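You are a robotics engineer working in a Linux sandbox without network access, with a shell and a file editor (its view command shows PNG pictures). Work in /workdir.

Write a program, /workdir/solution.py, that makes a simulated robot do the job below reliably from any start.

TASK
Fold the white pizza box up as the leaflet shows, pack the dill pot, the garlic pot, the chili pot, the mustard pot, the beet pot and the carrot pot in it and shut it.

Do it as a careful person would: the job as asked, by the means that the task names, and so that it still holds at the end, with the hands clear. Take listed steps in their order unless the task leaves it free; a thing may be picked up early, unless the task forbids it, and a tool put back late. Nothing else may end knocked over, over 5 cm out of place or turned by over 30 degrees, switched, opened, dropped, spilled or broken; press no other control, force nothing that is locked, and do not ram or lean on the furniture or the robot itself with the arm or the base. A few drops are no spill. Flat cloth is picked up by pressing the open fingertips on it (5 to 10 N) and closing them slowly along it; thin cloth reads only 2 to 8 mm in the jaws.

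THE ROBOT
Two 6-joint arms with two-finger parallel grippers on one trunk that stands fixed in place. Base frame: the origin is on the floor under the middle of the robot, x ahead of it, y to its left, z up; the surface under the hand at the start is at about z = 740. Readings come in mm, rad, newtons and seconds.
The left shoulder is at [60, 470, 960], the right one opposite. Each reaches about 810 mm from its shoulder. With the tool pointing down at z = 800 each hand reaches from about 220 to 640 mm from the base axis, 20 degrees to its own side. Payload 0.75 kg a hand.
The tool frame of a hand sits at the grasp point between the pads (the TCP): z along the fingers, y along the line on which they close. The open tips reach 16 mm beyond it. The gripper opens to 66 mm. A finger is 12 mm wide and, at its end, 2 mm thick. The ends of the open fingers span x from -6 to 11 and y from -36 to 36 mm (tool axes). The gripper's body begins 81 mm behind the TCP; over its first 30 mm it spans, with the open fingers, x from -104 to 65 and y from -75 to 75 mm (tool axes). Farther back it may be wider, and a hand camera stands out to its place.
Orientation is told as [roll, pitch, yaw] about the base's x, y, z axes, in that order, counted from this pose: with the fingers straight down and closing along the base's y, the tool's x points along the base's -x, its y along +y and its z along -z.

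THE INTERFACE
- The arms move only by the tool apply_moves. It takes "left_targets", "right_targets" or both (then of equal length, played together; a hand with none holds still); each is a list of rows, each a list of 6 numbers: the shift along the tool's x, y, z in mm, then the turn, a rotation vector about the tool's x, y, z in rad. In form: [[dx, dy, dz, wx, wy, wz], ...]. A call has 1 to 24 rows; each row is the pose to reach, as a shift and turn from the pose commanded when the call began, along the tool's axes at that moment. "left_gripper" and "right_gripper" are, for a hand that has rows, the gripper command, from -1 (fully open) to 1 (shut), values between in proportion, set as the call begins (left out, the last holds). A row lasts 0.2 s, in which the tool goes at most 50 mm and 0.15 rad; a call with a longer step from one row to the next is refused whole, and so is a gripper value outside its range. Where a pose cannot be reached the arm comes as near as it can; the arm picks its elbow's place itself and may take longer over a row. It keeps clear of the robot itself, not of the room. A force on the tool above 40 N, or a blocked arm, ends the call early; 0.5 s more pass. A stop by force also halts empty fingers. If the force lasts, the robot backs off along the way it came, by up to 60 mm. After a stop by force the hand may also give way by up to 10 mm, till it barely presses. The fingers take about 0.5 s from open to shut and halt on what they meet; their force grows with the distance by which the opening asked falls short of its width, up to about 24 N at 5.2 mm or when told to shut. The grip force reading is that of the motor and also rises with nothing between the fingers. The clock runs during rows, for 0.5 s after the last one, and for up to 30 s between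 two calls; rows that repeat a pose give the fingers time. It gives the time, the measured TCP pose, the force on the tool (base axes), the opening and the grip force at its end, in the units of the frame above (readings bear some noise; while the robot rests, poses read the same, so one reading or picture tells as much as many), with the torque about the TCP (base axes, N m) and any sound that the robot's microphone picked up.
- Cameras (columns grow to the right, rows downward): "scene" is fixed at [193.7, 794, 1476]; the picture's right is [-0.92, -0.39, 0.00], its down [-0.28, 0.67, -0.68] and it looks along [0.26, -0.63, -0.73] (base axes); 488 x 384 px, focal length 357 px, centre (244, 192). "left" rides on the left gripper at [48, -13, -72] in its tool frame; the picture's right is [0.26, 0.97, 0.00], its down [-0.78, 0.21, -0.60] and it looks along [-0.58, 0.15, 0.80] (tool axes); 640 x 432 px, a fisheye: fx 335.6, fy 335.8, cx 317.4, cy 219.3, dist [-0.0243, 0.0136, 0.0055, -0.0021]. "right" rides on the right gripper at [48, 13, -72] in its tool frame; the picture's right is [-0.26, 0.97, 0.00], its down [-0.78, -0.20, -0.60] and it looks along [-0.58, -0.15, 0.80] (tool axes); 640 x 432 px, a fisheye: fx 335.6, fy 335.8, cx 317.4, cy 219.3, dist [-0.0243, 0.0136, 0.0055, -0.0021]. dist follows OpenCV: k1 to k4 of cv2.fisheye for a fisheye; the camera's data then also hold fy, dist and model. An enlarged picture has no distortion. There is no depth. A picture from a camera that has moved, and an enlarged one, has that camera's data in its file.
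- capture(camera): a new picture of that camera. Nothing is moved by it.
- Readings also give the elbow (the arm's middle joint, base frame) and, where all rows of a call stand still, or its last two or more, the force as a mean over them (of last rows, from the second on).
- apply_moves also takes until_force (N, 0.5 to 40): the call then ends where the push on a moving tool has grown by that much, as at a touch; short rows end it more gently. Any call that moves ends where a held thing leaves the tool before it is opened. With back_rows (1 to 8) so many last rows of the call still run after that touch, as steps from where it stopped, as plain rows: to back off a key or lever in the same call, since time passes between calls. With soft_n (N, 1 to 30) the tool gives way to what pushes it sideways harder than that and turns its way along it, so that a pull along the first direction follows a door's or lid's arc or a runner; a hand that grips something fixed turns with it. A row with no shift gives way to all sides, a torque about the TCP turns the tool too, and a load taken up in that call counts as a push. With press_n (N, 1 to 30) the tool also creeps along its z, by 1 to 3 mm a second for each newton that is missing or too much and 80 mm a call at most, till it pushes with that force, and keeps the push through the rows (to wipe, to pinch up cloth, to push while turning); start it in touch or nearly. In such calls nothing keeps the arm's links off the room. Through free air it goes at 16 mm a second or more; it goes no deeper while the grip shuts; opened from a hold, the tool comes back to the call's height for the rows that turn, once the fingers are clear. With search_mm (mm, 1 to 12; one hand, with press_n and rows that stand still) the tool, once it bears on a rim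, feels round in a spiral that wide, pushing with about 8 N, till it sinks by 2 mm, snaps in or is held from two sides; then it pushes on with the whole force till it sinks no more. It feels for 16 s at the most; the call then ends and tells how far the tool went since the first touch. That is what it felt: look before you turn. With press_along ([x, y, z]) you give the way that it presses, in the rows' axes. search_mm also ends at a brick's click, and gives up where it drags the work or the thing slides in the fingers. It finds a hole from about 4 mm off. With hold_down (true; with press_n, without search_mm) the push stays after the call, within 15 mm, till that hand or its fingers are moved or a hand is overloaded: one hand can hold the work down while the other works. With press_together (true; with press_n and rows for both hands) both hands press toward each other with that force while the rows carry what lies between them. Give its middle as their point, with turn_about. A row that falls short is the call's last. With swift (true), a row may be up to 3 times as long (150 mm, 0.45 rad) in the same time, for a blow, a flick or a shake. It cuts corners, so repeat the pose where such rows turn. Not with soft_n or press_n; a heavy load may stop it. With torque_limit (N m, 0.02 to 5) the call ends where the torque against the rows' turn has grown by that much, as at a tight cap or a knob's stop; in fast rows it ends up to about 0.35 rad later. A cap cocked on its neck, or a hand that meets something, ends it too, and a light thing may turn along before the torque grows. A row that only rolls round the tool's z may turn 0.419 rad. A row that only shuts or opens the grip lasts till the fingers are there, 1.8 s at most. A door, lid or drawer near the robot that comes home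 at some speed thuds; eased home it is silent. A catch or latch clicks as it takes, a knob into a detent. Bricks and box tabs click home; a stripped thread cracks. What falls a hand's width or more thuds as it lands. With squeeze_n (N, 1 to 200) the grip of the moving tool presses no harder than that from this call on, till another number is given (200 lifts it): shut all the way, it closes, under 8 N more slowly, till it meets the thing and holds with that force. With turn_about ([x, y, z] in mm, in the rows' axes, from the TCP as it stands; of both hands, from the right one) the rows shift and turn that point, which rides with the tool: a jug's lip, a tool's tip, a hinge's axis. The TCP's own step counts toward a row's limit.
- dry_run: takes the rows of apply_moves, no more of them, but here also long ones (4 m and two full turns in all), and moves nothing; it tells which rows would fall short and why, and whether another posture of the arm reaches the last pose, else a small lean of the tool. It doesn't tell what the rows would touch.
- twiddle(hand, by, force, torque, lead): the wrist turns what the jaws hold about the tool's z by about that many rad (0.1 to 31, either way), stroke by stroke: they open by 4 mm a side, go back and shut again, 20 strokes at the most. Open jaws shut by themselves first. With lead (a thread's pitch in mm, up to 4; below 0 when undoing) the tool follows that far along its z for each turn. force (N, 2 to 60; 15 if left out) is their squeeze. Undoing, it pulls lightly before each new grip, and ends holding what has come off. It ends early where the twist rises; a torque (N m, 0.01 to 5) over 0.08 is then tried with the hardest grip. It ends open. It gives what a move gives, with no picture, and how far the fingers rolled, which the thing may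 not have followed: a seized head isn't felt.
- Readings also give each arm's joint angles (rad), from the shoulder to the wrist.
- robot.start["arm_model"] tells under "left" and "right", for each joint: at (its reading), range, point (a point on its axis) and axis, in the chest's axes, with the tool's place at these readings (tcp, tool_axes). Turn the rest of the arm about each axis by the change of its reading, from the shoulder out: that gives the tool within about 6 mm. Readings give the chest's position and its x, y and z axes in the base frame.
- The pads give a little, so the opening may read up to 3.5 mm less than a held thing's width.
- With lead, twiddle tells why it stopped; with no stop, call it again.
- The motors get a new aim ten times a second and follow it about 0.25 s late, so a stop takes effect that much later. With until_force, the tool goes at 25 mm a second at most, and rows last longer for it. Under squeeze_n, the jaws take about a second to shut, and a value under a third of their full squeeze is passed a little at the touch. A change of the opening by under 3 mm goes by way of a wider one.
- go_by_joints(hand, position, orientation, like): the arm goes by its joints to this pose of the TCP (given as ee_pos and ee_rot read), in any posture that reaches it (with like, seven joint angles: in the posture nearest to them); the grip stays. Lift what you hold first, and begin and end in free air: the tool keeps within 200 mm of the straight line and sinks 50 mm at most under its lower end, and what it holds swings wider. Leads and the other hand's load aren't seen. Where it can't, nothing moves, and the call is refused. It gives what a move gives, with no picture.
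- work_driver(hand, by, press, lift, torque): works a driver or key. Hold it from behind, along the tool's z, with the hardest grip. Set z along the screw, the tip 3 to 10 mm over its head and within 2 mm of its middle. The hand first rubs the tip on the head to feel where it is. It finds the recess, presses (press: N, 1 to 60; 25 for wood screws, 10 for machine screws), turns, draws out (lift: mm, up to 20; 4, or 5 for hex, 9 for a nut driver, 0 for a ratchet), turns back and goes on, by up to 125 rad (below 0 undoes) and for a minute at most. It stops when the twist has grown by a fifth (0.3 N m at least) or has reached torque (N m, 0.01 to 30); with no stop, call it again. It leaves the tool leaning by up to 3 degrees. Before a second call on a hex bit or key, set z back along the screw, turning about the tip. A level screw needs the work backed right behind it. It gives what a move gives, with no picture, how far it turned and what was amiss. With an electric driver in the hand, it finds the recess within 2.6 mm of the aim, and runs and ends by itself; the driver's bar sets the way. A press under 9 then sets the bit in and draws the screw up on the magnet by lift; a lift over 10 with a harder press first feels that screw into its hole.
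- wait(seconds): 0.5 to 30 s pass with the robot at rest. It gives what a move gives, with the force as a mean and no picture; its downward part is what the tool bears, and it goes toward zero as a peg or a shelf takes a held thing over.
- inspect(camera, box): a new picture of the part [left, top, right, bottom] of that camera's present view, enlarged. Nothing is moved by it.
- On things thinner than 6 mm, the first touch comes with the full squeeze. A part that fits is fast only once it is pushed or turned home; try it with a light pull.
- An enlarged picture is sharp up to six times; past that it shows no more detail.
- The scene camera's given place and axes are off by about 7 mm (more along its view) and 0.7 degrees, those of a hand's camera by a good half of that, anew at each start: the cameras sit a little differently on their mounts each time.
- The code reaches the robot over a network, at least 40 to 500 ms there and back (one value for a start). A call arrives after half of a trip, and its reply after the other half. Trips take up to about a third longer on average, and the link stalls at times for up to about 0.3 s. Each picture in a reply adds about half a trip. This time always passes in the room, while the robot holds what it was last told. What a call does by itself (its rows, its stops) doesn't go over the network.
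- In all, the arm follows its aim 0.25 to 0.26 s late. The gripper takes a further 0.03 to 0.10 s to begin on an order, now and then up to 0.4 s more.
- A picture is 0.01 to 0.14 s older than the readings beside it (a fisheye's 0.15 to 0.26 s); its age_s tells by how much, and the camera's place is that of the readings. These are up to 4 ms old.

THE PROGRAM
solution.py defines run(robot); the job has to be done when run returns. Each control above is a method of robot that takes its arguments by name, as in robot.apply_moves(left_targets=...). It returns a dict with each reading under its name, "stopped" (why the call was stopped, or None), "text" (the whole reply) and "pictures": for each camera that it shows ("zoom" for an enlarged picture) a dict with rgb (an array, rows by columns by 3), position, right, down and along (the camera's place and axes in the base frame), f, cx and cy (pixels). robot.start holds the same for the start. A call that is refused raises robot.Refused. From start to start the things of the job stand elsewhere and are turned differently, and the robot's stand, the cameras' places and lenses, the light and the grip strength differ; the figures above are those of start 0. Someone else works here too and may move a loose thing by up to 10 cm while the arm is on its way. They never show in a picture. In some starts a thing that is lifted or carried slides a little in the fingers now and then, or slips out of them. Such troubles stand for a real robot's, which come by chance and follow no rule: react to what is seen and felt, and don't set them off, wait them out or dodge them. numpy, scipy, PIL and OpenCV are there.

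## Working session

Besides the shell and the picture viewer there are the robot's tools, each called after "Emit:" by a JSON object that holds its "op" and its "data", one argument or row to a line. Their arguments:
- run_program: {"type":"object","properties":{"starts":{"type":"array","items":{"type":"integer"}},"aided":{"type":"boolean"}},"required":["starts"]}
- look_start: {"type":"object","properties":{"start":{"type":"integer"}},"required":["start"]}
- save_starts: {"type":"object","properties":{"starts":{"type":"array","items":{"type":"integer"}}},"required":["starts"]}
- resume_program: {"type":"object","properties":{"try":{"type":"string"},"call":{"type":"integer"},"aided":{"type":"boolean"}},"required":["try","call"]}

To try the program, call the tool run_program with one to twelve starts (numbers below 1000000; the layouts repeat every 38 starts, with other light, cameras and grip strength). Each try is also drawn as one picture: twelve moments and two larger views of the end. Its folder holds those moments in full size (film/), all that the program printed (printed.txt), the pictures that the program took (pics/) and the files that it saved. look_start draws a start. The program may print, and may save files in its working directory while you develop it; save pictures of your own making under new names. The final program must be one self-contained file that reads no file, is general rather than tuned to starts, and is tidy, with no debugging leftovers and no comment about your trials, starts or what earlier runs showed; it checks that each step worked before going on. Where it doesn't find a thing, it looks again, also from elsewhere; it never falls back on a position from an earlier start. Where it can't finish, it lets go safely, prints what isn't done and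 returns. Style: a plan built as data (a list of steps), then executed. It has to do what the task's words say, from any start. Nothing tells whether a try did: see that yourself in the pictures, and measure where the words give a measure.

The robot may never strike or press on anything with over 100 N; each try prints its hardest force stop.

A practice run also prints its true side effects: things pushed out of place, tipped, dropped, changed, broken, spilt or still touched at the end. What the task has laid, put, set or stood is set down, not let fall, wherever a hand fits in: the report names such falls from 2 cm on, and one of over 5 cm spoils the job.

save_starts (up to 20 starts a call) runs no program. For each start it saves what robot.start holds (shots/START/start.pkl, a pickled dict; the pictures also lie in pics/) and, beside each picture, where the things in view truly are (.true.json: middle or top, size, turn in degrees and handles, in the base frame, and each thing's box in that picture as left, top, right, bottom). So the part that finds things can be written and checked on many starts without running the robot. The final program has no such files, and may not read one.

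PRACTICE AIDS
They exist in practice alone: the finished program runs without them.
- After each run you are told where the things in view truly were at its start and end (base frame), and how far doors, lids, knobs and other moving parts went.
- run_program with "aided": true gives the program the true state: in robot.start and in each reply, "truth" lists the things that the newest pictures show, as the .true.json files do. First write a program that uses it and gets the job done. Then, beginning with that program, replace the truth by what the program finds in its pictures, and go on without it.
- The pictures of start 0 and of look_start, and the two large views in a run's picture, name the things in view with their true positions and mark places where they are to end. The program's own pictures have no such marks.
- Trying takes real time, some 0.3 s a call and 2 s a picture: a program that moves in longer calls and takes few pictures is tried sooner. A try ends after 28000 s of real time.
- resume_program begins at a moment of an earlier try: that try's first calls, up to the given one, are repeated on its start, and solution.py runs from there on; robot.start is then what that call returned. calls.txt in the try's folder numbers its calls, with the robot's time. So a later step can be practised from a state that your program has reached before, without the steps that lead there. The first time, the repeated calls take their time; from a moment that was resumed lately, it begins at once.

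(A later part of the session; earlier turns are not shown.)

```bash
cd /workdir; cat src/4_arms.py
```

```text
# ---------------------------------------------------------------------------------------------------------- the arms

class Arm:
    """One arm. It corrects for the joints' offsets, friction and softness."""

    def __init__(self, bot, side):
        self.bot, self.side = bot, side
        self.offsets, self.mount = np.zeros(6), MOUNT[side]
        self.lag_up = np.radians([.12, .6, .55, .1, .35, .15])
        self.lag_down = np.radians([.12, 1.15, .5, .25, .45, .15])
        self.aim = self.travel = self.lens = None
        self.command, self.direction, self.adrift = self.reading(), np.zeros(6), False

    def rebase(self):
        """After a stop the robot counts from where the tool stands."""
        self.command, self.direction, self.adrift = self.reading(), np.zeros(6), True

    def value(self, name):
        return np.array(self.bot.last[f'{self.side}_{name}'])

    def reading(self):
        return self.value('ee_pos'), Rotation.from_euler('xyz', self.value('ee_rot')).as_matrix() @ POINTING_DOWN

    def opening(self):
        return float(self.value('opening'))

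    def grip_force(self):
        return float(self.value('gripper_force'))

    def pressing(self):
        return self.value('contact_force')[2]

    def joints(self):
        told, solved = np.delete(self.value('joint angles'), 2), inverse(self.side, *self.reading())
        return told if solved is None or abs(solved - told).max() > .02 else (told + solved) / 2

    def pose(self):
        return forward(self.side, self.joints() + self.offsets)[:2]

    def tip(self, finger=0):
        p, R = self.pose()
        return p + R @ (TIP + [0, finger * self.opening() / 2, 0])

    def solve(self, p, R):
        q = inverse(self.side, p, R)
        if q is None or np.maximum(q - self.offsets - JOINT_HIGH, JOINT_LOW - q + self.offsets).max() > .04:
            raise Trouble(f'the {self.side} hand cannot reach there')
        return np.clip(q - self.offsets, JOINT_LOW + .002, JOINT_HIGH - .002)

    def joint_path(self, start, way, step, turn, by_joints):
        path = []
        for (p0, R0), (p1, R1) in zip([start] + way, way):
            if by_joints:
                q0, q1 = self.solve(p0, R0), self.solve(p1, R1)
                n = max(abs(q1 - q0) @ [600, 600, 450, 0, 200, 0] / step, abs(q1 - q0).max() / turn)
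                path += list(np.linspace(q0, q1, int(n) + 2)[1:])
            else:
                w = log_rot(R0.T @ R1)
                n = max(1, int(np.ceil(max(norm(p1 - p0) / step, norm(w) / turn))))
                path += [self.solve(p0 + (p1 - p0) * i / n, R0 @ rot(w * i / n)) for i in range(1, n + 1)]
        return path

    def go(self, *way, width=None, step=35, turn=.13, by_joints=False, mode='fresh', push=None, finger=0, **options):
        """Move through poses. `push` is a force for a fingertip to exert.

        Mode 'fresh' starts from the measured pose and 'free' also learns the friction. 'track' goes on from the last
        aim, and 'hold' does so without changing the allowance for friction.
        """
        fresh = mode in ('fresh', 'free')
        start = self.pose() if fresh else self.aim
        q = self.joints() if fresh else self.solve(*start)
        path = self.joint_path(start, list(way), step, turn, by_joints)
        self.aim, self.travel = way[-1], path[-1] - (path[-3] if len(path) > 2 else self.joints())
        poses = []
        for goal in path:
            moving = (abs(goal - q) > (.0007 if fresh else .002)) & (mode != 'hold')
            self.direction, q = np.where(moving, np.sign(goal - q), self.direction), np.where(moving, goal, q)
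            command = goal + self.lag_up * (self.direction > 0) - self.lag_down * (self.direction < 0)
            if push is not None:
                command += strain(self.side, goal, push, finger * self.opening() / 2)
            command = np.clip(command, JOINT_LOW + .002, JOINT_HIGH - .002)
            command[2] = max(command[2], .21)
            poses.append(forward(self.side, command)[:2])
        stop = self.send(poses, width, **options)
        if mode == 'free' and not stop:
            self.learn()
        return stop

    def send(self, poses, width=None, **options):
        """Play commanded poses, with the jaws told to `width`. Returns why the robot stopped early, if it did."""
        rows = []
        for (p0, R0), (p1, R1) in zip([self.command] + poses, poses):
            w = log_rot(R0.T @ R1)
            n = int(max(norm(p1 - p0) / 48, norm(w) / .145)) + 1
            rows += [(p0 + (p1 - p0) * i / n, R0 @ rot(w * i / n)) for i in range(1, n + 1)]
        if width is not None:
            options[f'{self.side}_gripper'] = float(np.clip(1 - width / 33, -1, 1))
        for first in range(0, len(rows), 24):
            part, (p0, R0) = rows[first:first + 24], self.command
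            options[f'{self.side}_targets'] = [[*(R0.T @ (p - p0)), *log_rot(R0.T @ R)] for p, R in part]
            reply = self.bot.last = self.bot.robot.apply_moves(**options)
            self.command = part[-1]
            self.bot.clicks += reply['text'].count('click')
            if reply['stopped'] or 'out of reach' in reply['text']:
                for arm in (self.bot.left, self.bot.right) if reply['stopped'] else (self,):
                    arm.rebase()
                if 'would meet' in reply['text']:
                    raise Trouble('the robot is in its own way')
                return reply['stopped'] or 'out of reach'
        return None

    def learn(self):
        """Update how far each joint trails its command."""
        command = inverse(self.side, *self.command)
        if command is not None:
            lag = command - self.joints()
            self.lag_up += .4 * (self.travel > .01) * (np.clip(lag, -.01, .035) - self.lag_up)
            self.lag_down += .4 * (self.travel < -.01) * (np.clip(-lag, -.01, .035) - self.lag_down)

    def to(self, *way, within=.7, tries=4, **options):
        """Move through free air and correct until the tool is at the last pose."""
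        if self.go(*way, mode='free', **options):
            raise Trouble(f'the {self.side} hand met something')
        p, R = way[-1]
        goal = self.solve(p, R)
        for _ in range(tries):
            now, axes = self.pose()
            command = inverse(self.side, *self.command)
            if command is None or (norm(now - p) < within and norm(log_rot(axes @ R.T)) < .008):
                return
            error = goal - self.joints()
            off = abs(error) > [.0008, .0008, .001, .003, .002, .004]
            reversing = off & (np.sign(error) != self.direction)
            lag = .85 * np.where(error > 0, self.lag_up, -self.lag_down)
            command = np.where(reversing, goal + lag, command + off * error)
            self.direction = np.where(off, np.sign(error), self.direction)
            pose = forward(self.side, np.clip(command, JOINT_LOW, JOINT_HIGH))[:2]
            if norm(pose[0] - self.command[0]) > 45:
                return
            self.send([pose])

    def jaws(self, width, rows=3, **options):
        return self.send([self.command] * rows, width, **options)

    def rise(self, height):
        """Lift the fingertips straight up to at least this height above the table."""
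        p, R = self.pose()
        lift = TABLE + height - min(self.tip(1)[2], self.tip(-1)[2])
        if lift > 8:
            inward = level(bearing(SHOULDER[self.side] - p)) * (15 if room(self.side, p + lift * UP, R) < .1 else 0)
            self.go((p + lift * UP + inward, R))

    def raised(self, p, R, height):
        """A pose above this one, drawn toward the shoulder if need be; or None."""
        inward = level(bearing(SHOULDER[self.side] - p))
        options = (vec(*p[:2], max(p[2], TABLE + height)) + k * inward for k in (0, 30, 60, 90))
        return next(((at, R) for at in options if room(self.side, at, R) > .2), None)

    def way_to(self, p, R):
        """Poses that lead to this one without brushing the box or the other arm."""
        other = self.bot.left if self is self.bot.right else self.bot.right
        things = balls(other.side, *other.pose(), other.opening()) + [0, 0, 0, 10]
        if self.bot.box:
            things = np.r_[things, self.bot.box.balls()]
        here, options = self.pose(), []
        for height in (0, 150, 210, 280, 340):
            way = [self.raised(*here, height), self.raised(p, R, height), (p, R)] if height else [(p, R)]
            if all(way):
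                path = [self.joints()] + self.joint_path(here, way, 25, .2, True)
                gaps = [gap(things, balls(self.side, *forward(self.side, q + self.offsets)[:2], self.opening()))
                        for q in path]
                options.append((min(gaps), -height, way))
                if min(gaps) > min(12, gaps[0], gaps[-1]) - 2:
                    return way
        return max(options)[2]

    def swing(self, p, R, **options):
        """Go to a pose in free air by the joints."""
        if self.adrift:
            here, axes = self.command = self.reading()
            self.adrift = False
            with suppress(self.bot.robot.Refused):
                self.bot.last = self.bot.robot.go_by_joints(
                    hand=self.side, position=here.tolist(), like=self.value('joint angles').tolist(),
                    orientation=Rotation.from_matrix(axes @ POINTING_DOWN).as_euler('xyz').tolist())
        if self.go(*self.way_to(p, R), by_joints=True, mode='free', **options):
            raise Trouble(f'the {self.side} hand met something')

    def park(self):
        s = 1 if self.side == 'left' else -1
        p = vec(330, s * 320, TABLE + 280)
        if norm(self.pose()[0] - p) > 30:
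            self.rise(75)
            self.swing(p, tool(-s * 20), width=66, squeeze_n=200)

    def camera(self, joints, offsets=None, mount=None):
        p, R = forward(self.side, joints + (self.offsets if offsets is None else offsets))[:2]
        at, axes = mount or self.mount
        return p + R @ at, R @ axes

    def picture(self):
        """A picture from the resting hand, with the corrected camera pose."""
        self.jaws(None, 1)
        pic = Picture(self.bot.robot.capture(camera=self.side)['pictures'][self.side])
        at, axes = MOUNT[self.side]
        R = pic.R @ axes.T
        pic.joints = inverse(self.side, pic.p - R @ at, R)
        pic.p, pic.R = self.camera(pic.joints)
        return pic

    def picture_from(self, options):
        """A picture from the cheapest of these poses."""
        if not options:
            raise Trouble('there is no view of that place')
        self.rise(75)
        self.swing(*min(options, key=lambda option: option[0])[1:], width=66, squeeze_n=200)
        return self.picture()

    def foresee(self, p, R):
        """The camera as it would stand at this tool pose, with the part of its view that the fingers hide."""
        pic = copy(self.lens)
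        pic.p, pic.R = p + R @ self.mount[0], R @ self.mount[1]
        return pic

    def calibrate(self, views, box, move_box):
        """Fit the joint offsets, the camera mount and maybe the blank's pose to views of the flat blank."""
        views = [(pic, *fit) for pic in views for fit in [fit_flat(pic, box)] if fit]
        if len(views) < 3:
            raise Trouble(f'the {self.side} camera does not see the blank well enough')
        self.lens = copy(views[0][0])
        self.lens.dark = np.median([view[0].dark for view in views], 0)
        seen_tips = np.median([find_fingertips(view[0], self.side) for view in views], 0)
        tips = TIP + np.outer([-1, 1] if self.side == 'left' else [1, -1], [0, 32.9, 0])
        spread = vec(1.5, 1, 1, 1.5, 2, 3, 3, 3, 3, .4, .4, .4, *([60, 60, 1.5, 8] if move_box else [.3, .3, .3, .1]))
        at, axes = MOUNT[self.side]

        def unpack(x):
            mount = at + x[6:9], rot(np.radians(x[9:12])) @ axes
            return np.radians(x[:6]), mount, box.centre + x[12:15], box.yaw + x[15]

        def errors(x):
            offsets, mount, centre, yaw = unpack(x)
            out = [x / spread, (views[0][0].project(tips, *mount) - seen_tips).ravel() / .7]
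            for pic, model, pixels, outward in views:
                uv = pic.project(centre + model @ rot_z(yaw).T, *self.camera(pic.joints, offsets, mount))
                r = ((uv - pixels) * outward).sum(1)
                out.append(r / (1 + (r / .7) ** 2) ** .25 / 1.2)
            return np.concatenate(out)

        fit = least_squares(errors, np.zeros(16))
        self.info = np.percentile(abs(fit.fun), [50, 80, 95])
        if np.percentile(abs(fit.fun), 85) > 1.2:
            raise Trouble(f'the views of the {self.side} camera do not agree')
        self.offsets, self.mount, centre, yaw = unpack(fit.x)
        if move_box:
            box.centre, box.yaw = centre, yaw


class Bot:
    """The robot and what it knows of the job."""

    def __init__(self, robot):
        self.robot, self.last = robot, robot.start
        self.left, self.right = Arm(self, 'left'), Arm(self, 'right')
        self.box = None
        self.fixed = {}  # the angles of hinges that are locked
        self.pots = {}
        self.free_to = None  # the y up to which the table is bare beyond the lid
        self.bare_spots = None
        self.finished = set()
        self.clicks = self.retries = 0

    def wait(self, seconds):
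        self.last = self.robot.wait(seconds=seconds)
        self.clicks += self.last['text'].count('click')

    def viewpoints(self, arm, target, heading, height):
        """Tool poses that hold the camera above a point, or as nearly as may be, and how far each is from that."""
        home, card = level(bearing(SHOULDER[arm.side] - target)), self.box and self.box.balls()
        for turn in range(-150, 181, 30):
            R = tool(heading + turn)
            for back in range(0, 330, 15):
                p = target + height * UP + 70 * R[:, 0] - R @ arm.mount[0] + back * home
                if room(arm.side, p, R) > .6 and p[0] > 230:
                    if not self.box or gap(card, balls(arm.side, p, R, 66)) > 20:
                        yield abs(turn) + back, p, R
                    break

    def view(self, arm, target, heading, height):
        """Take a picture of a place from above."""
        return arm.picture_from(list(self.viewpoints(arm, target, heading, height)))

    def look(self, at=(0, 0), moved=(), heading=None, height=215):
        """Update the box's pose and the hinges that `moved`. Take the most telling view, and more until it is certain."""
        arm, box, pics = self.left, self.box, []
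        heading = bearing(-arm.pose()[1][:, 0]) if heading is None else heading
        pivot, inward = box.at(*at), box.at(0, 60) - box.at(*at)
        moved = tuple(name for name in moved if name not in self.fixed)
        for higher in (0, 25, 130, 150, 60):
            options = []
            for target in (pivot, pivot + inward * min(1, 55 / (norm(inward) + 1))):
                for detour, p, R in self.viewpoints(arm, target, heading, height + higher):
                    pic = arm.foresee(p, R)
                    if all(pic.R[:, 2] @ other.R[:, 2] < .93 for other in pics):
                        options.append((doubt_left(box, pics + [pic], moved, pivot) + detour / 600, p, R))
            pics.append(arm.picture_from(options))
            guess, sureness = track(box, pics, moved, pivot)
            if sureness >= 1 - .12 * (len(pics) - 1):
                box.centre, box.yaw, box.angle = guess.centre, guess.yaw, guess.angle | self.fixed
                return pics[-1]
        raise Trouble('the box cannot be made out')
```

```bash
cd /workdir; sed -n 1,360p src/5_fold.py
```

```text
# ----------------------------------------------------------------------------------------------------------- folding

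class Site:
    """A hinge at which the left hand works. Its x axis points across the hinge, toward the flap.

    The inner finger is planted on the card and holds it down while the outer finger works the flap. A pose is given
    by the inner fingertip, the lean that lifts the outer finger, the jaws' width and a swivel about the vertical.
    """

    STROKE = (((-13, 0, 3), -3, 66), ((-13, 0, 3), 44, 45), ((-40, 0, 3), 30, 20), ((-13, 0, 90), 0, 66))

    def __init__(self, bot, hinge, facing, moved=(), keys=STROKE, flips=(1, -1)):
        self.bot, self.arm, self.box = bot, bot.left, bot.box
        self.hinge, self.facing, self.moved, self.keys, self.flips = hinge, facing, moved, keys, flips
        self.down = self.outward = self.swivel = 0
        self.spot = None
        self.home = self.box.centre.copy()
        self.choose_posture()

    def choose_posture(self):
        """Choose which finger is the inner one and how the tool tilts along the hinge."""
        self.origin, self.axes = self.box.at(*self.hinge), rot_z(self.box.yaw + self.facing)
        options = []
        for self.flip, self.tilt in product(self.flips, (0, 10, -10, 18, -18, 25, -25)):
            free = min(room('left', *self.pose(*key)) for key in self.keys)
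            roll = abs(inverse('left', *self.pose(*self.keys[0]))[5]) if free > 0 else 0
            options.append((min(free, 1) - abs(self.tilt) / 40 - roll / 30, free, self.flip, self.tilt))
        _, self.free, self.flip, self.tilt = max(options)

    def look(self, height=215):
        self.bot.look(self.hinge, self.moved, bearing(-self.pose(*self.keys[0])[1][:, 0]), height)
        self.choose_posture()

    def pose(self, tip, lean, width, swivel=None):
        m = self.axes @ rot_z(self.swivel if swivel is None else swivel) @ rot_y(-lean) @ rot_x(self.tilt)
        across, along = self.flip * m[:, 0], -m[:, 2]
        R = np.c_[np.cross(across, along), across, along]
        corner = 2 * max(0, sin(lean)) + 5.5 * abs(sin(self.tilt))
        return self.origin + self.axes @ vec(*tip) + corner * UP + m[:, 0] * width / 2 - R @ TIP, R

    def tip(self):
        return (self.arm.tip(-self.flip) - self.origin) @ self.axes

    def here(self, z=3):
        return vec(*self.tip()[:2], z)

    def lean(self):
        return np.degrees(np.arcsin(self.flip * self.arm.pose()[1][2, 1]))

    def holding(self):
        return self.arm.grip_force() > 5

    def press(self, tip, lean, width=None, rows=1, mode='track', again=True, pull=0, jaws=None, **options):
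        """Move while the inner finger presses down."""
        pose = self.pose(tip, lean, self.arm.opening() if width is None else width)
        for _ in range(3):
            push = pull - self.down * UP - self.outward * self.axes[:, 0]
            stop = self.arm.go(*[pose] * rows, width=jaws, mode=mode, push=push, finger=-self.flip, **options)
            if not stop or not again:
                return stop
            mode = 'fresh'
            self.down *= .75 if 'force' in stop else 1
        return stop

    def regulate(self, force, gain=.4):
        """Bring the push toward the force wanted."""
        if not self.bot.last['stopped']:
            self.down += gain * (force - self.arm.pressing())
        self.down = np.clip(self.down, force - 9, force + 6)

    def slide_jaws(self, lean, width, force, step=7):
        """Move the outer finger while the inner one stays planted."""
        start = self.arm.opening()
        if abs(width - start) < 3.2:  # the gripper would go there by way of a wider opening
            return
        for w in np.linspace(start, width, max(1, int(np.ceil(abs(width - start) / step))) + 1)[1:]:
            self.regulate(force, .3)
            self.press(self.spot, lean, w, jaws=w)

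    def hover(self, tip, lean, width, z=80):
        self.arm.rise(min(z, 80))
        self.arm.swing(*self.pose((tip[0], tip[1], z), lean, width), width=width, squeeze_n=200)

    def plant(self, tip, lean, width, force=9):
        self.spot, self.down, self.outward = vec(*tip), 0, 0
        self.arm.to(self.pose(self.spot + 5 * UP, lean, width), step=15, width=width, squeeze_n=200)
        self.arm.go(self.pose(tip, lean, width), step=2)
        self.down = .45 * force
        self.press(tip, lean, width, mode='hold')
        if self.tip()[2] > 11:
            raise Trouble('the finger did not come down on the card')

    def leave(self, *way):
        """Lift off through poses given from the planted spot."""
        self.down = 0
        self.arm.go(*[self.pose(self.spot + shift, lean, width) for shift, lean, width in way])

    def stroke(self, angle, inset, width):
        """Squeeze the flap's edge and lean, which breaks its crease.

        Returns True if the edge slid up the outer finger instead; the inner finger then stays planted.
        """
        arm = self.arm
        self.plant((-inset, 0, 3), -2.5, width)
        self.regulate(10)
        self.press((.5 - inset, 0, 3), -2.5, width - 6, 3, 'hold', jaws=width - 12, squeeze_n=7)
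        width, tip = arm.opening(), self.here()
        self.down, self.outward = 18, 4
        arm.go(self.pose(tip, -4.4, width), self.pose(tip, -2.4, width), mode='track', finger=-self.flip,
               push=-self.down * UP - self.outward * self.axes[:, 0])
        self.outward = 7
        self.regulate(22)
        self.press(tip, -2.4, width, 3, 'hold', jaws=width - 20, squeeze_n=16)
        if angle > 14 and arm.opening() < width - 14:
            self.spot, self.down, self.outward = self.here(), min(self.down, 18), 0
            return True
        for lean in (4, 14, 24, 34, 44):
            self.regulate(22)
            if not self.press(self.here(), lean, again=False, turn=.06) and not self.holding():
                break
        if self.holding():
            self.bot.wait(8)
        self.release()
        return False

    def release(self):
        """Open, draw the box back to where it lay and lift off."""
        back = self.spot + (self.home - self.box.centre) @ self.axes
        self.spot, self.down, self.outward, lean = self.here(), min(self.down, 8), 0, self.lean()
        self.press(self.spot, lean, mode='hold')
        self.slide_jaws(lean, 66, 9, 30)
        way = (back - self.here()) * [1, 1, 0]
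        if norm(way) > 5:
            self.regulate(9)
            self.press(self.here() + way * min(1, 28 / norm(way)), lean, 66, mode='fresh', step=12,
                       pull=3 * self.axes @ way / norm(way))
        self.spot = self.here()
        self.leave(((0, 0, 12), lean, 66), ((8, 0, 55), 0, 66))

    def lift_flap(self, length):
        """Get the outer finger behind the flap, with the inner one planted at the hinge."""
        for _ in range(8):
            angle = self.box.total(*self.moved)
            width = min(66, length * cos(max(0, angle - 6)) + 18)
            self.hover((-13, 0), -3, width, 70)
            if angle > 38:
                self.plant((-10, 0, 3), -1, width, 25)
                self.down = 18
                self.slide_jaws(0, width - 14, 18)
                return
            if self.stroke(angle, 13, width):
                return
            self.look()
        raise Trouble('the flap does not come up')

    def clamp(self, most):
        """Pinch the flap upright and lean it inward."""
        self.press(self.spot, -2, squeeze_n=200)
        if self.arm.opening() > 30:
            self.slide_jaws(-2, 26, 17, 10)
        self.press(self.spot, 8)
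        self.slide_jaws(8, 3, 17, 10)
        self.press(self.spot, 8, 2, 2, 'hold', jaws=0)
        for lean in (.6 * most, most):
            self.regulate(16)
            self.press(self.spot, lean, 2, turn=.08)
        self.bot.wait(5)
        self.down = 12
        self.press(self.spot, 4, 2)
        self.slide_jaws(4, 50, 9, 25)
        self.leave(((0, 0, 5), 4, 50))

    def overbend(self, length, angle):
        """Bend the standing flap well past upright, so that it springs back only to about upright."""
        def width_for(inset):
            return (inset * sin(angle) + 1.5 + 1.5 * cos(angle)) / sin(angle - 28)

        inset = min(40, 59 - length * cos(self.box.total(*self.moved)))
        self.hover((-inset, 0), 1, 66, 70)
        self.plant((-inset, 0, 3), 1, 66, 25)
        self.down = 20
        self.slide_jaws(3, inset + 12, 20, 12)
        self.press(self.spot, 28, turn=.08)
        self.slide_jaws(28, width_for(inset) + 6, 20)
        inset = -self.tip()[0]
        self.slide_jaws(28, width_for(inset) + 1, 20)
        self.bot.wait(15)
        self.down = 15
        self.slide_jaws(28, inset + 8, 14, 8)
        self.press(self.spot, 8)
        self.slide_jaws(8, 66, 8, 20)
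        self.leave(((0, 0, 77), 8, 66))


Flap = namedtuple('Flap', 'hinge facing length hinges bend stands lean', defaults=(42,))
FLAPS = {'left side': Flap((-86.5, 0), 180, 47.9, ('left side',), 152, 80),
         'right side': Flap((86.5, 0), 0, 47.9, ('right side',), 152, 80),
         'inner wall': Flap((0, -144), -90, 47.5, ('wall top', 'inner wall'), 150, 76),
         'left lid wing': Flap((-82.3, 240), 180, 39.5, ('left lid wing',), 155, 87),
         'right lid wing': Flap((82.3, 240), 0, 39.5, ('right lid wing',), 155, 87),
         'lid flap': Flap((0, 311), 90, 42.3, ('lid flap',), 132, 60)}


def flap_site(bot, name):
    flap = FLAPS[name]
    return Site(bot, flap.hinge, flap.facing, flap.hinges)


def stand_flap(bot, name):
    """Fold a flat flap up so that it stays up."""
    flap, site = FLAPS[name], flap_site(bot, name)
    site.look()
    if bot.box.total(*flap.hinges) < 56:
        site.lift_flap(flap.length)
        site.clamp(flap.lean)
        site.look()
    for more in (0, 5, 10):
        angle = bot.box.total(*flap.hinges)
        if not 50 < angle < flap.stands:
            break
        if settle_box(bot):
            site.look()
        site.overbend(flap.length, flap.bend + more)
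        site.look()
    return bot.box.total(*flap.hinges) > flap.stands - 4


def work_pose(bot, reach=372, farthest=225, nearest=165):
    """Where both hands work well on a box that extends this far toward the lid's end."""
    y = min(max(bot.box.centre[1], nearest), bot.free_to - reach, farthest)
    x = np.interp(y, (105, 165, 225), (374, 403, 415))
    return vec(x, y, bot.box.centre[2]), np.interp(y, (105, 165), (-12, -6))


def drag_blank(bot, goal):
    """Press on the flat base and draw it along."""
    site = Site(bot, (0, 20), -90, keys=(((0, 0, 3), 3, 20),))
    site.hover((0, 0), 3, 20)
    site.plant((0, 0, 3), 3, 20)
    site.regulate(8)
    way = goal - bot.box.centre
    site.press(site.spot + way @ site.axes, 3, 20, mode='fresh', step=12, pull=3 * way / norm(way))
    site.spot = site.here()
    site.leave(((0, 0, 77), 3, 20))
    bot.box.centre = goal
    bot.look()


def move_box(bot, goal, yaw):
    """Pinch a standing side wall and slide the box to a pose."""
    box, arm = bot.box, bot.left
    options = []
    for (name, m), along, heading, tilt in product(SIDES.items(), (0, -45, 45), (90, -90), (0, 12, -12, 24, -24)):
        if box.angle[name] > 60:
            held = vec(m * (86.5 + 24 * cos(box.angle[name])), along, 25)
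            way = []
            for u in (0, .5, 1):
                turned = box.yaw + u * (yaw - box.yaw)
                R = tool(turned + heading, tilt)
                way.append((box.centre + u * (goal - box.centre) + rot_z(turned) @ held - R @ TIP, R))
            free = min(room('left', p + lift * UP, R) for p, R in way for lift in (0, 60))
            rolls = [inverse('left', *pose)[5] for pose in way] if free > 0 else [0]
            if np.ptp(rolls) < 3:
                options.append((min(free, 1) - abs(tilt) / 60 - abs(along) / 200 - abs(rolls[0]) / 30, way))
    way = max(options, key=lambda option: option[0])[1]
    p, R = way[0]
    arm.rise(75)
    arm.swing(p + 55 * UP, R, width=44, squeeze_n=200)
    arm.to(way[0], step=15, within=1.5)
    arm.jaws(0, 4)
    if not 1 < arm.opening() < 8:
        raise Trouble('the side wall is not in the fingers')
    stop = arm.go(*[(p + UP, R) for p, R in way[1:]], step=12, turn=.06)
    if not stop:
        arm.to(way[-1], within=2, tries=1)
        box.centre, box.yaw = goal, yaw
    arm.jaws(30)
    bot.look(height=330 if box.total(*COVER) > 10 else 215)
    if norm(goal - box.centre) > 20 or abs(yaw - box.yaw) > 8:
        raise Trouble('the box did not follow the hand')


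def settle_box(bot, *limits):
    """Bring the box to its work pose, once a side wall stands. Returns whether it was moved."""
    box, (goal, yaw) = bot.box, work_pose(bot, *limits)
    if max(box.angle[name] for name in SIDES) < 60 or (norm(goal - box.centre) < 17 and abs(yaw - box.yaw) < 6):
        return False
    move_box(bot, goal, yaw)
    return True


def raise_flap(bot, name):
    settle_box(bot)
    return stand_flap(bot, name)


def raise_side(bot):
    """Stand up the side wall that is easier to reach among those still down."""
    settle_box(bot)
    todo = [name for name in SIDES if name not in bot.finished]
    name = max(todo, key=lambda n: min(flap_site(bot, n).free, 1.5) - abs(flap_site(bot, n).tilt) / 20)
    if flap_site(bot, name).free < .7 and len(todo) == 2:
        drag_blank(bot, work_pose(bot)[0])
    if stand_flap(bot, name):
        bot.finished.add(name)
    return name in bot.finished


# Each pass plants the inner finger, then sweeps the outer one round it behind the ear. Points count from the ear's
# hinge, along the unfolded ear and inward; the sweep is given as (angle of the ear, distance from its hinge).
EarPass = namedtuple('EarPass', 'below plant start sweep unwind seconds')
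EAR_PASSES = [EarPass(36, (7, 48), (24, -15.8), ((0, 22), (18, 25), (38, 36), (58, 45), (75, 48)), 0, 8),
              EarPass(66, (-23, 23), (40, 5), ((55, 26), (80, 26), (105, 29), (127, 32)), -28, 8),
              EarPass(77, (-41, 27), (25, 25), ((90, 32), (112, 35), (128, 38), (139, 41)), -8, 15)]
# The back ears have to stay square, or the back wall jams under them.
SQUARE_PASS = EarPass(86, (-45, 16), (20, 22), ((90, 24), (112, 25), (130, 28), (143, 33), (150, 38)), 0, 15)


def ear_site(bot, side, end, ear_pass):
    """The site of a pass at an ear, where its finger is planted, and the swivel and width along its sweep."""
    m, n = SIDES[f'{side} side'], 1 if end == 'back' else -1
    outer = [vec(*ear_pass.start, 0)] + [r * level(e) + 1.5 * level(e - 90) for e, r in ear_pass.sweep]
    sweep = [(m * n * bearing(d), min(66, norm(d))) for d in outer - vec(*ear_pass.plant, 0)]
    spot = vec(ear_pass.plant[0], m * n * ear_pass.plant[1], 3)
    keys = [(spot, 2, width, swivel) for swivel, width in sweep]
    return Site(bot, (m * 86.5, n * 88.2), 90 * n, (f'{side} {end} ear',), keys), spot, sweep


def fold_ear(bot, side, end):
    """Swing an ear in, past square, so that it stays in."""
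    settle_box(bot)
    name, passes = f'{side} {end} ear', EAR_PASSES if end == 'front' else EAR_PASSES[:2] + [SQUARE_PASS]
    ear_site(bot, side, end, EAR_PASSES[0])[0].look()
    for _ in range(5):
        ear_pass = next((p for p in passes if bot.box.angle[name] < p.below), None)
        if ear_pass is None:
            break
        if ear_site(bot, side, end, ear_pass)[0].free < .35:
            move_box(bot, bot.box.centre + [-20, 0, 0], bot.box.yaw)
        site, spot, sweep = ear_site(bot, side, end, ear_pass)
        site.swivel = sweep[0][0]
        outside = spot + 7 * level(site.swivel)
        site.hover(outside, 1.5, 66)
        bot.left.go(site.pose(outside + 12 * UP, 1.5, 66), step=15)
        site.plant(spot, 1.5, 66, 25)
        site.down = 17
        for site.swivel, width in sweep[1:]:
            lean = np.degrees(1.8 / max(width, 20))
            site.press(spot, lean, turn=.08)
            site.regulate(19)
            site.press(spot, lean, width, 2, jaws=width)
        bot.wait(ear_pass.seconds)
        site.slide_jaws(5, 26, 14, 20)
        site.swivel += ear_pass.unwind * np.sign(spot[1])
        site.press(spot, 4, 26)
        site.slide_jaws(3, 56, 9, 15)
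        site.leave(((0, 0, 77), 3, 56))
        site.look()
    return bot.box.angle[name] > passes[-1].below - 4
```

```bash
cd /workdir; sed -n 360,680p src/5_fold.py
```

```text
    return bot.box.angle[name] > passes[-1].below - 4


def straighten_sides(bot):
    """Push the side walls upright again where they have sagged outward."""
    bot.look((0, -30), tuple(SIDES), height=240)
    for name in SIDES:
        if bot.box.angle[name] < 83:
            site = flap_site(bot, name)
            site.hover((-22, 0), 2, 66, 75)
            site.plant((-22, 0, 3), 2, 66, 20)
            site.down = 12
            site.slide_jaws(9, 22, 12, 15)
            bot.wait(3)
            site.slide_jaws(5, 56, 9, 20)
            site.leave(((0, 0, 75), 5, 56))
            site.look()


def on_inner_wall(box, r):
    """A point on the inner wall's outer face, r from its hinge, in the front wall's site."""
    a, b, c = np.cumsum([box.angle[name] for name in FRONT])
    return 1.5 * UP + 47.9 * rising(a) + 6.8 * rising(b) + r * rising(c) + 1.5 * rising(c - 90)


def prop_front(site, angle):
    """Plant the inner finger on the base and push the front wall up to this angle with the outer one."""
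    box, arm = site.box, site.arm
    for _ in range(6):
        ridge, edge = on_inner_wall(box, 0)[0], on_inner_wall(box, 47)[0]
        if box.angle['front wall'] > 38:
            x = max(ridge - 61, min(ridge + edge - 66, -28) / 2)
            site.hover((x, 0), -2.5, 66, 100)
            arm.go(site.pose((x, 0, 12), -2.5, 66), step=15)
            site.plant((x, 0, 3), 0, 66, 25)
            site.down = 16
            break
        inset = min(14, 63 - max(ridge + 1, edge - 5))
        site.hover((8 - inset, 0), -2.5, 66, 95)
        arm.go(site.pose((8 - inset, 0, 45), -2.5, 66), site.pose((-inset, 0, 12), -2.5, 66), step=15)
        if site.stroke(box.angle['front wall'], inset, 66):
            break
        arm.rise(95)
        site.look()
    else:
        raise Trouble('the front wall does not come up')
    site.press(site.spot, -2, squeeze_n=200)
    width = 32.4 + .73 * (90 - angle) - .819 * site.spot[0]
    site.slide_jaws(-2, min(width, arm.opening()), 16)
    site.press(site.spot, 40, turn=.08)
    site.slide_jaws(40, width, 16)


def raise_front(bot):
    """Fold the front wall up against the ears."""
    settle_box(bot)
    site = Site(bot, (0, -91.7), -90, FRONT)
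    site.look()
    prop_front(site, 96)
    bot.wait(10)
    site.slide_jaws(40, 66, 9, 12)
    site.leave(((-45, 0, 55), 40, 66), ((-25, 0, 100), 10, 66))
    site.look()
    return bot.box.angle['front wall'] > 42


class Hold:
    """The right hand's shut fingertips, which press on the box and keep it still while the left hand works."""

    def __init__(self, bot, poses, force, left_poses, card=None):
        """Take the pose that is freest and keeps farthest from the left hand and from the card."""
        self.arm, self.push = bot.right, 0
        left = np.concatenate([balls('left', *pose, 50) for pose in left_poses])
        options = []
        for p, R in poses:
            if room('right', p, R) > .1 and min(room('right', p + 45 * UP, R), room('right', *self.above(p, R))) > .25:
                q = inverse('right', p, R)
                aim = forward('right', q + strain('right', q, -force * UP))[:2]
                margins = [room('right', p, R), room('right', *aim) + .3]
                if min(margins) > 0:
                    body = balls('right', p, R)
                    margins.append((min(gap(left, body), gap(left, balls('right', *aim)) + 10) - 8) / 24)
                    margins.append(2 if card is None else (gap(card, body) + 2) / 10)
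                    options.append((min(margins) + np.minimum(margins, 2).mean() / 5, p, R))
        if not options:
            raise Trouble('the right hand cannot reach the box')
        self.pose = p, R = max(options, key=lambda option: option[0])[1:]
        self.arm.swing(*self.above(p, R), width=0, squeeze_n=200)
        self.arm.to((p + 45 * UP, R), (p + 16 * UP, R), step=20, within=1.2, tries=3)
        self.arm.go((p + 3 * UP, R), step=3)

    @staticmethod
    def above(p, R):
        return p + 60 * UP - 40 * R[:, 2], R

    @classmethod
    def on_front(cls, bot, places, height, force, left_poses):
        """The fingers lie nearly level across the top of the front wall."""
        box, poses = bot.box, []
        for x, turn, (tilt, spin) in product(places, range(-40, 1, 10), ((62, 60), (56, 90), (62, -60), (62, 120))):
            R = tool(box.yaw + 90 + turn, tilt, spin)
            poses.append((box.at(x, -78, height) - R @ TIP, R))
        return cls(bot, poses, force, left_poses)

    @classmethod
    def on_base(cls, bot, force, left_poses, card):
        box, poses = bot.box, []
        for y, turn, tilt, spin in product((-26, -34), (-30, -15, 0), (18, 24, 30, 36), (0, 90, 135, 180, -135, -90)):
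            R = tool(box.yaw + 90 + turn, tilt, spin)
            poses.append((box.at(-35, y, 3) - R @ TIP, R))
        return cls(bot, poses, force, left_poses, card)

    def press(self, force):
        """Bring the downward push to about this force."""
        for _ in range(5):
            missing = force - self.arm.pressing()
            if self.push and abs(missing) < 3.5:
                return
            self.push = np.clip(self.push + np.clip(.75 * missing, -15, 9), 2, force + 4)
            if self.arm.go(self.pose, mode='hold', push=-self.push * UP):
                self.push *= .7
                self.arm.go(self.pose, push=-self.push * UP)
                return
            if self.arm.pose()[0][2] < self.pose[0][2] - 14:
                self.leave()
                raise Trouble('the right hand has missed the box')

    def leave(self, *way):
        """Ease off and draw back; `way` gives steps as (up, back along the fingers)."""
        self.arm.go(self.pose, mode='hold')
        p, R = self.arm.pose()
        way = way or ((12, 0), (45, 0))
        self.arm.go(*[(p + up * UP - back * R[:, 2], R) for up, back in way], self.above(p, R), step=20)
        self.arm.park()


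# The inner fingertip (x, z), the lean and the jaws' width: out from under the inner wall and onto it; then round it.
ROLL_OVER = [(-18, 10, 40, 66), (-40, 10, 25, 66), (-57, 14, 0, 66), (-58, 94, 0, 66)]
ROLL_DOWN = [(-30, 90, 0, 48), (-30, 50, 0, 44), (-33, 37, 0, 40)]
ROLL_PINCH = [(-33, 30, 0, 35), (-31, 24, 0, 31), (-27, 19, 0, 26), (-22, 15, 0, 21), (-18, 13, 0, 15), (-13, 12, 0, 10)]


ROLLED = {'wall top': 82, 'inner wall': 98, 'left front ear': 90, 'right front ear': 90}


def front_locked(bot):
    """Whether the front wall stays upright with the inner wall rolled in; loose card would spring back."""
    box = bot.box
    locked = box.angle['front wall'] > 81 and box.total('wall top', 'inner wall') > 168
    bot.fixed = ROLLED | {'front wall': 90} if locked else {}
    box.angle.update(bot.fixed)
    return locked


def roll_front(bot):
    """Roll the inner wall over the ears and press its tabs home."""
    if front_locked(bot):
        return True
    settle_box(bot)
    straighten_sides(bot)
    box, arm = bot.box, bot.left
    keys = [((x, 0, z), lean, width) for x, z, lean, width in ROLL_OVER + ROLL_DOWN[::2] + ROLL_PINCH[-1:]]
    site = Site(bot, (48, -91.7), -90, FRONT, keys + [((-20, 0, 100), -3, 66)], flips=(-1,))
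    site.look()
    prop_front(site, 86)
    box.angle['front wall'], clicks = 86, bot.clicks
    hold = Hold.on_front(bot, (-64, -52), 55, 28, [site.pose(*key) for key in keys])
    hold.press(16)
    site.slide_jaws(40, 66, 9, 15)
    arm.go(*[site.pose((x, 0, z), lean, width) for x, z, lean, width in ROLL_OVER], step=15)
    for x, z, lean, width in ROLL_DOWN:
        arm.go(site.pose((x, 0, z), lean, width), step=6, width=width)
    hold.press(12)
    for x, z, lean, width in ROLL_PINCH:
        site.down = 7
        site.press((x, 0, z), lean, width, 2, jaws=width)
        if site.tip()[2] > z + 18:
            raise Trouble('the inner wall does not fold down')
    arm.jaws(0)
    if not 6 < arm.opening() < 13:
        raise Trouble('the inner wall is not in the fingers')
    for force, width in ((24, 9), (31, 9), (31, 13), (31, 0), (12, 14), (33, 14), (33, 0), (33, 10), (33, 13)):
        if bot.clicks > clicks:
            break
        hold.press(force)
        arm.jaws(width, squeeze_n=16)
    if bot.clicks > clicks:
        bot.fixed = dict(ROLLED)
        box.angle.update(ROLLED | {'front wall': 90})
    hold.leave()
    width = 30 if bot.fixed else 66
    site.spot = site.here(site.tip()[2])
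    arm.go(*[site.pose(site.spot + [-.7 * (width - 15), 0, 2], 0, width)] * 3, width=width, squeeze_n=200)
    site.leave(((-.7 * (width - 15), 0, 90), 0, width))
    site.look()
    return front_locked(bot)


LID_BEND = 124


class Lid(Site):
    """The back wall and the lid, which swing about the back wall's hinge from 0 (flat) to 180 (shut)."""

    RAISING = ((220, 0, 15), 0, 3), ((165, 0, 30), -20, 66), ((108, 0, 200), 50, 3), ((-145, 0, 195), -20, 66)
    SHUTTING = ((60, 0, 190), -20, 66), ((-145, 0, 195), -20, 66), ((-167, 0, 59), 32, 37), ((-175, 0, 55), -10, 24)

    def __init__(self, bot, keys, across=0):
        super().__init__(bot, (across, 91.6), 90, COVER, keys)

    def angle(self):
        back, lid = self.box.angle['back wall'], self.box.total(*COVER)
        x, _, z = 48.5 * rising(back) + 171 * rising(lid)
        return lid if back > 80 else np.degrees(np.arctan2(z, x))

    def look(self, height=370):
        self.bot.left.rise(height - 110)
        self.bot.look((0, 110 if self.angle() < 150 else 0), COVER, bearing(-self.pose(*self.keys[0])[1][:, 0]), height)
        self.choose_posture()

    @staticmethod
    def corner(angle):
        """Where the lid meets its flap."""
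        return 1.5 * UP + 48.5 * rising(min(angle, 90)) + 171 * rising(angle)

    def pinching(self, angle):
        """The pose that holds the lid by its flap."""
        lean = max(0, angle - 7)
        return self.pose(self.corner(angle) + 13 * rising(lean + 90) - [1, 0, 0], lean, 2)

    def pushing(self, angle, lean=-20, width=66, away=0):
        """The pose with the outer finger behind the lid, just short of the corner."""
        along = max(angle, 70)
        tip = self.corner(angle) - np.interp(angle, (70, 120), (22, 30)) * rising(along) + (1.5 + away) * rising(along - 90)
        tip[2] = max(tip[2], 4)
        return self.pose(tip - width * rising(lean), lean, width)

    def push_to(self, end):
        """Come down behind the lid and swing it forward."""
        start = self.angle()
        p, R = self.pushing(start, away=8)
        self.arm.swing(p - 70 * R[:, 2], R, width=66, squeeze_n=200)
        self.arm.to((p, R), step=15, within=2, tries=2)
        if self.arm.go(*[self.pushing(a) for a in np.arange(start, end, 5)], self.pushing(end), step=12):
            raise Trouble('the lid does not swing')


def raise_lid(bot):
    """Break the back wall's and the lid's creases, so that the lid stands open."""
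    settle_box(bot, 350, 150)
    box, arm, lid = bot.box, bot.left, Lid(bot, Lid.RAISING)
    if box.total(*COVER) < 4:
        bot.look(FLAPS['lid flap'].hinge)
        lid.choose_posture()
    card = box.bent(COVER, (90, LID_BEND - 90)).balls()
    hold = Hold.on_base(bot, 22, [lid.pinching(58), lid.pushing(LID_BEND)], card)
    hold.press(22)
    if box.total(*COVER) < 4:
        lid.hover((208, 0), 0, 30, 75)
        arm.to(lid.pose(lid.corner(0) + [-13, 0, 13], 0, 30), step=15)
        arm.go(*[lid.pinching(0)] * 3, width=0)
        if not 1 < arm.opening() < 7:
            raise Trouble('the lid flap is not in the fingers')
        if arm.go(*[lid.pinching(a) for a in range(4, 59, 6)], step=15):
            raise Trouble('the lid does not lift')
        bot.wait(6)
        arm.go(*[lid.pinching(a) for a in (50, 42, 34, 28)], step=15)
        arm.jaws(40)
        p, R = arm.pose()
        arm.go((p - 55 * R[:, 2], R), width=66)
        box.angle.update({'back wall': 16, 'lid': 0})
        lid.look()
    lid.push_to(LID_BEND)
    bot.wait(20)
    arm.go(*[lid.pushing(a) for a in range(LID_BEND - 5, 49, -5)], step=12)
    p, R = arm.pose()
    arm.go((p - 70 * R[:, 2], R), step=12)
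    box.angle.update({'back wall': 42, 'lid': 15})
    hold.leave()
    lid.look()
    return box.angle['back wall'] > 25


def lid_shut(box):
    return box.total(*COVER) > 175


# The lid's angle, the lean and the jaws' width. The outer finger brings the lid down; the inner one tucks its flap in.
SHUT_DOWN = [(138, -14, 66), (145, -7, 66), (152, 0, 66), (162, 12, 66)]
SHUT_TUCK = [(161, 16, 56), (161, 22, 44), (161, 34, 32), (165, 35, 32), (168.5, 37, 32), (169.5, 10, 42), (169.5, -10, 44)]


def shut_lid(bot):
    """Swing the lid down, tuck its flaps inside the walls and press it home."""
    if lid_shut(bot.box):
        return True
    settle_box(bot, 300, 225, 205)
    arm, lid = bot.left, Lid(bot, Lid.SHUTTING, 35)
    lid.look()
    hold = Hold.on_front(bot, (-77 + 3 * bot.retries,), 50, 16, [lid.pushing(*key) for key in SHUT_DOWN + SHUT_TUCK])
    hold.press(16)
    lid.push_to(130)
    for key in SHUT_DOWN + SHUT_TUCK:
        if arm.go(*[lid.pushing(*key)] * 2, step=6, width=key[2]):
            raise Trouble('the lid does not go down')
    hold.leave((4, 6), (8, 30))
    arm.go(*[lid.pushing(angle, -10, 44) for angle in (173, 177, 180)], step=6)
    arm.go(*[lid.pushing(180, -10, 44)] * 2, mode='hold', push=-8 * UP, finger=lid.flip)
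    bot.wait(20)
    p, R = arm.pose()
    for z in (3, 8, 16, 30, 60, 120):
        arm.go((p + z * UP, R), step=6)
    bot.box.angle.update({'back wall': 88, 'lid': 93, 'lid flap': 88})
    lid.look()
    bot.wait(20)
    lid.look()
    return lid_shut(bot.box)
```

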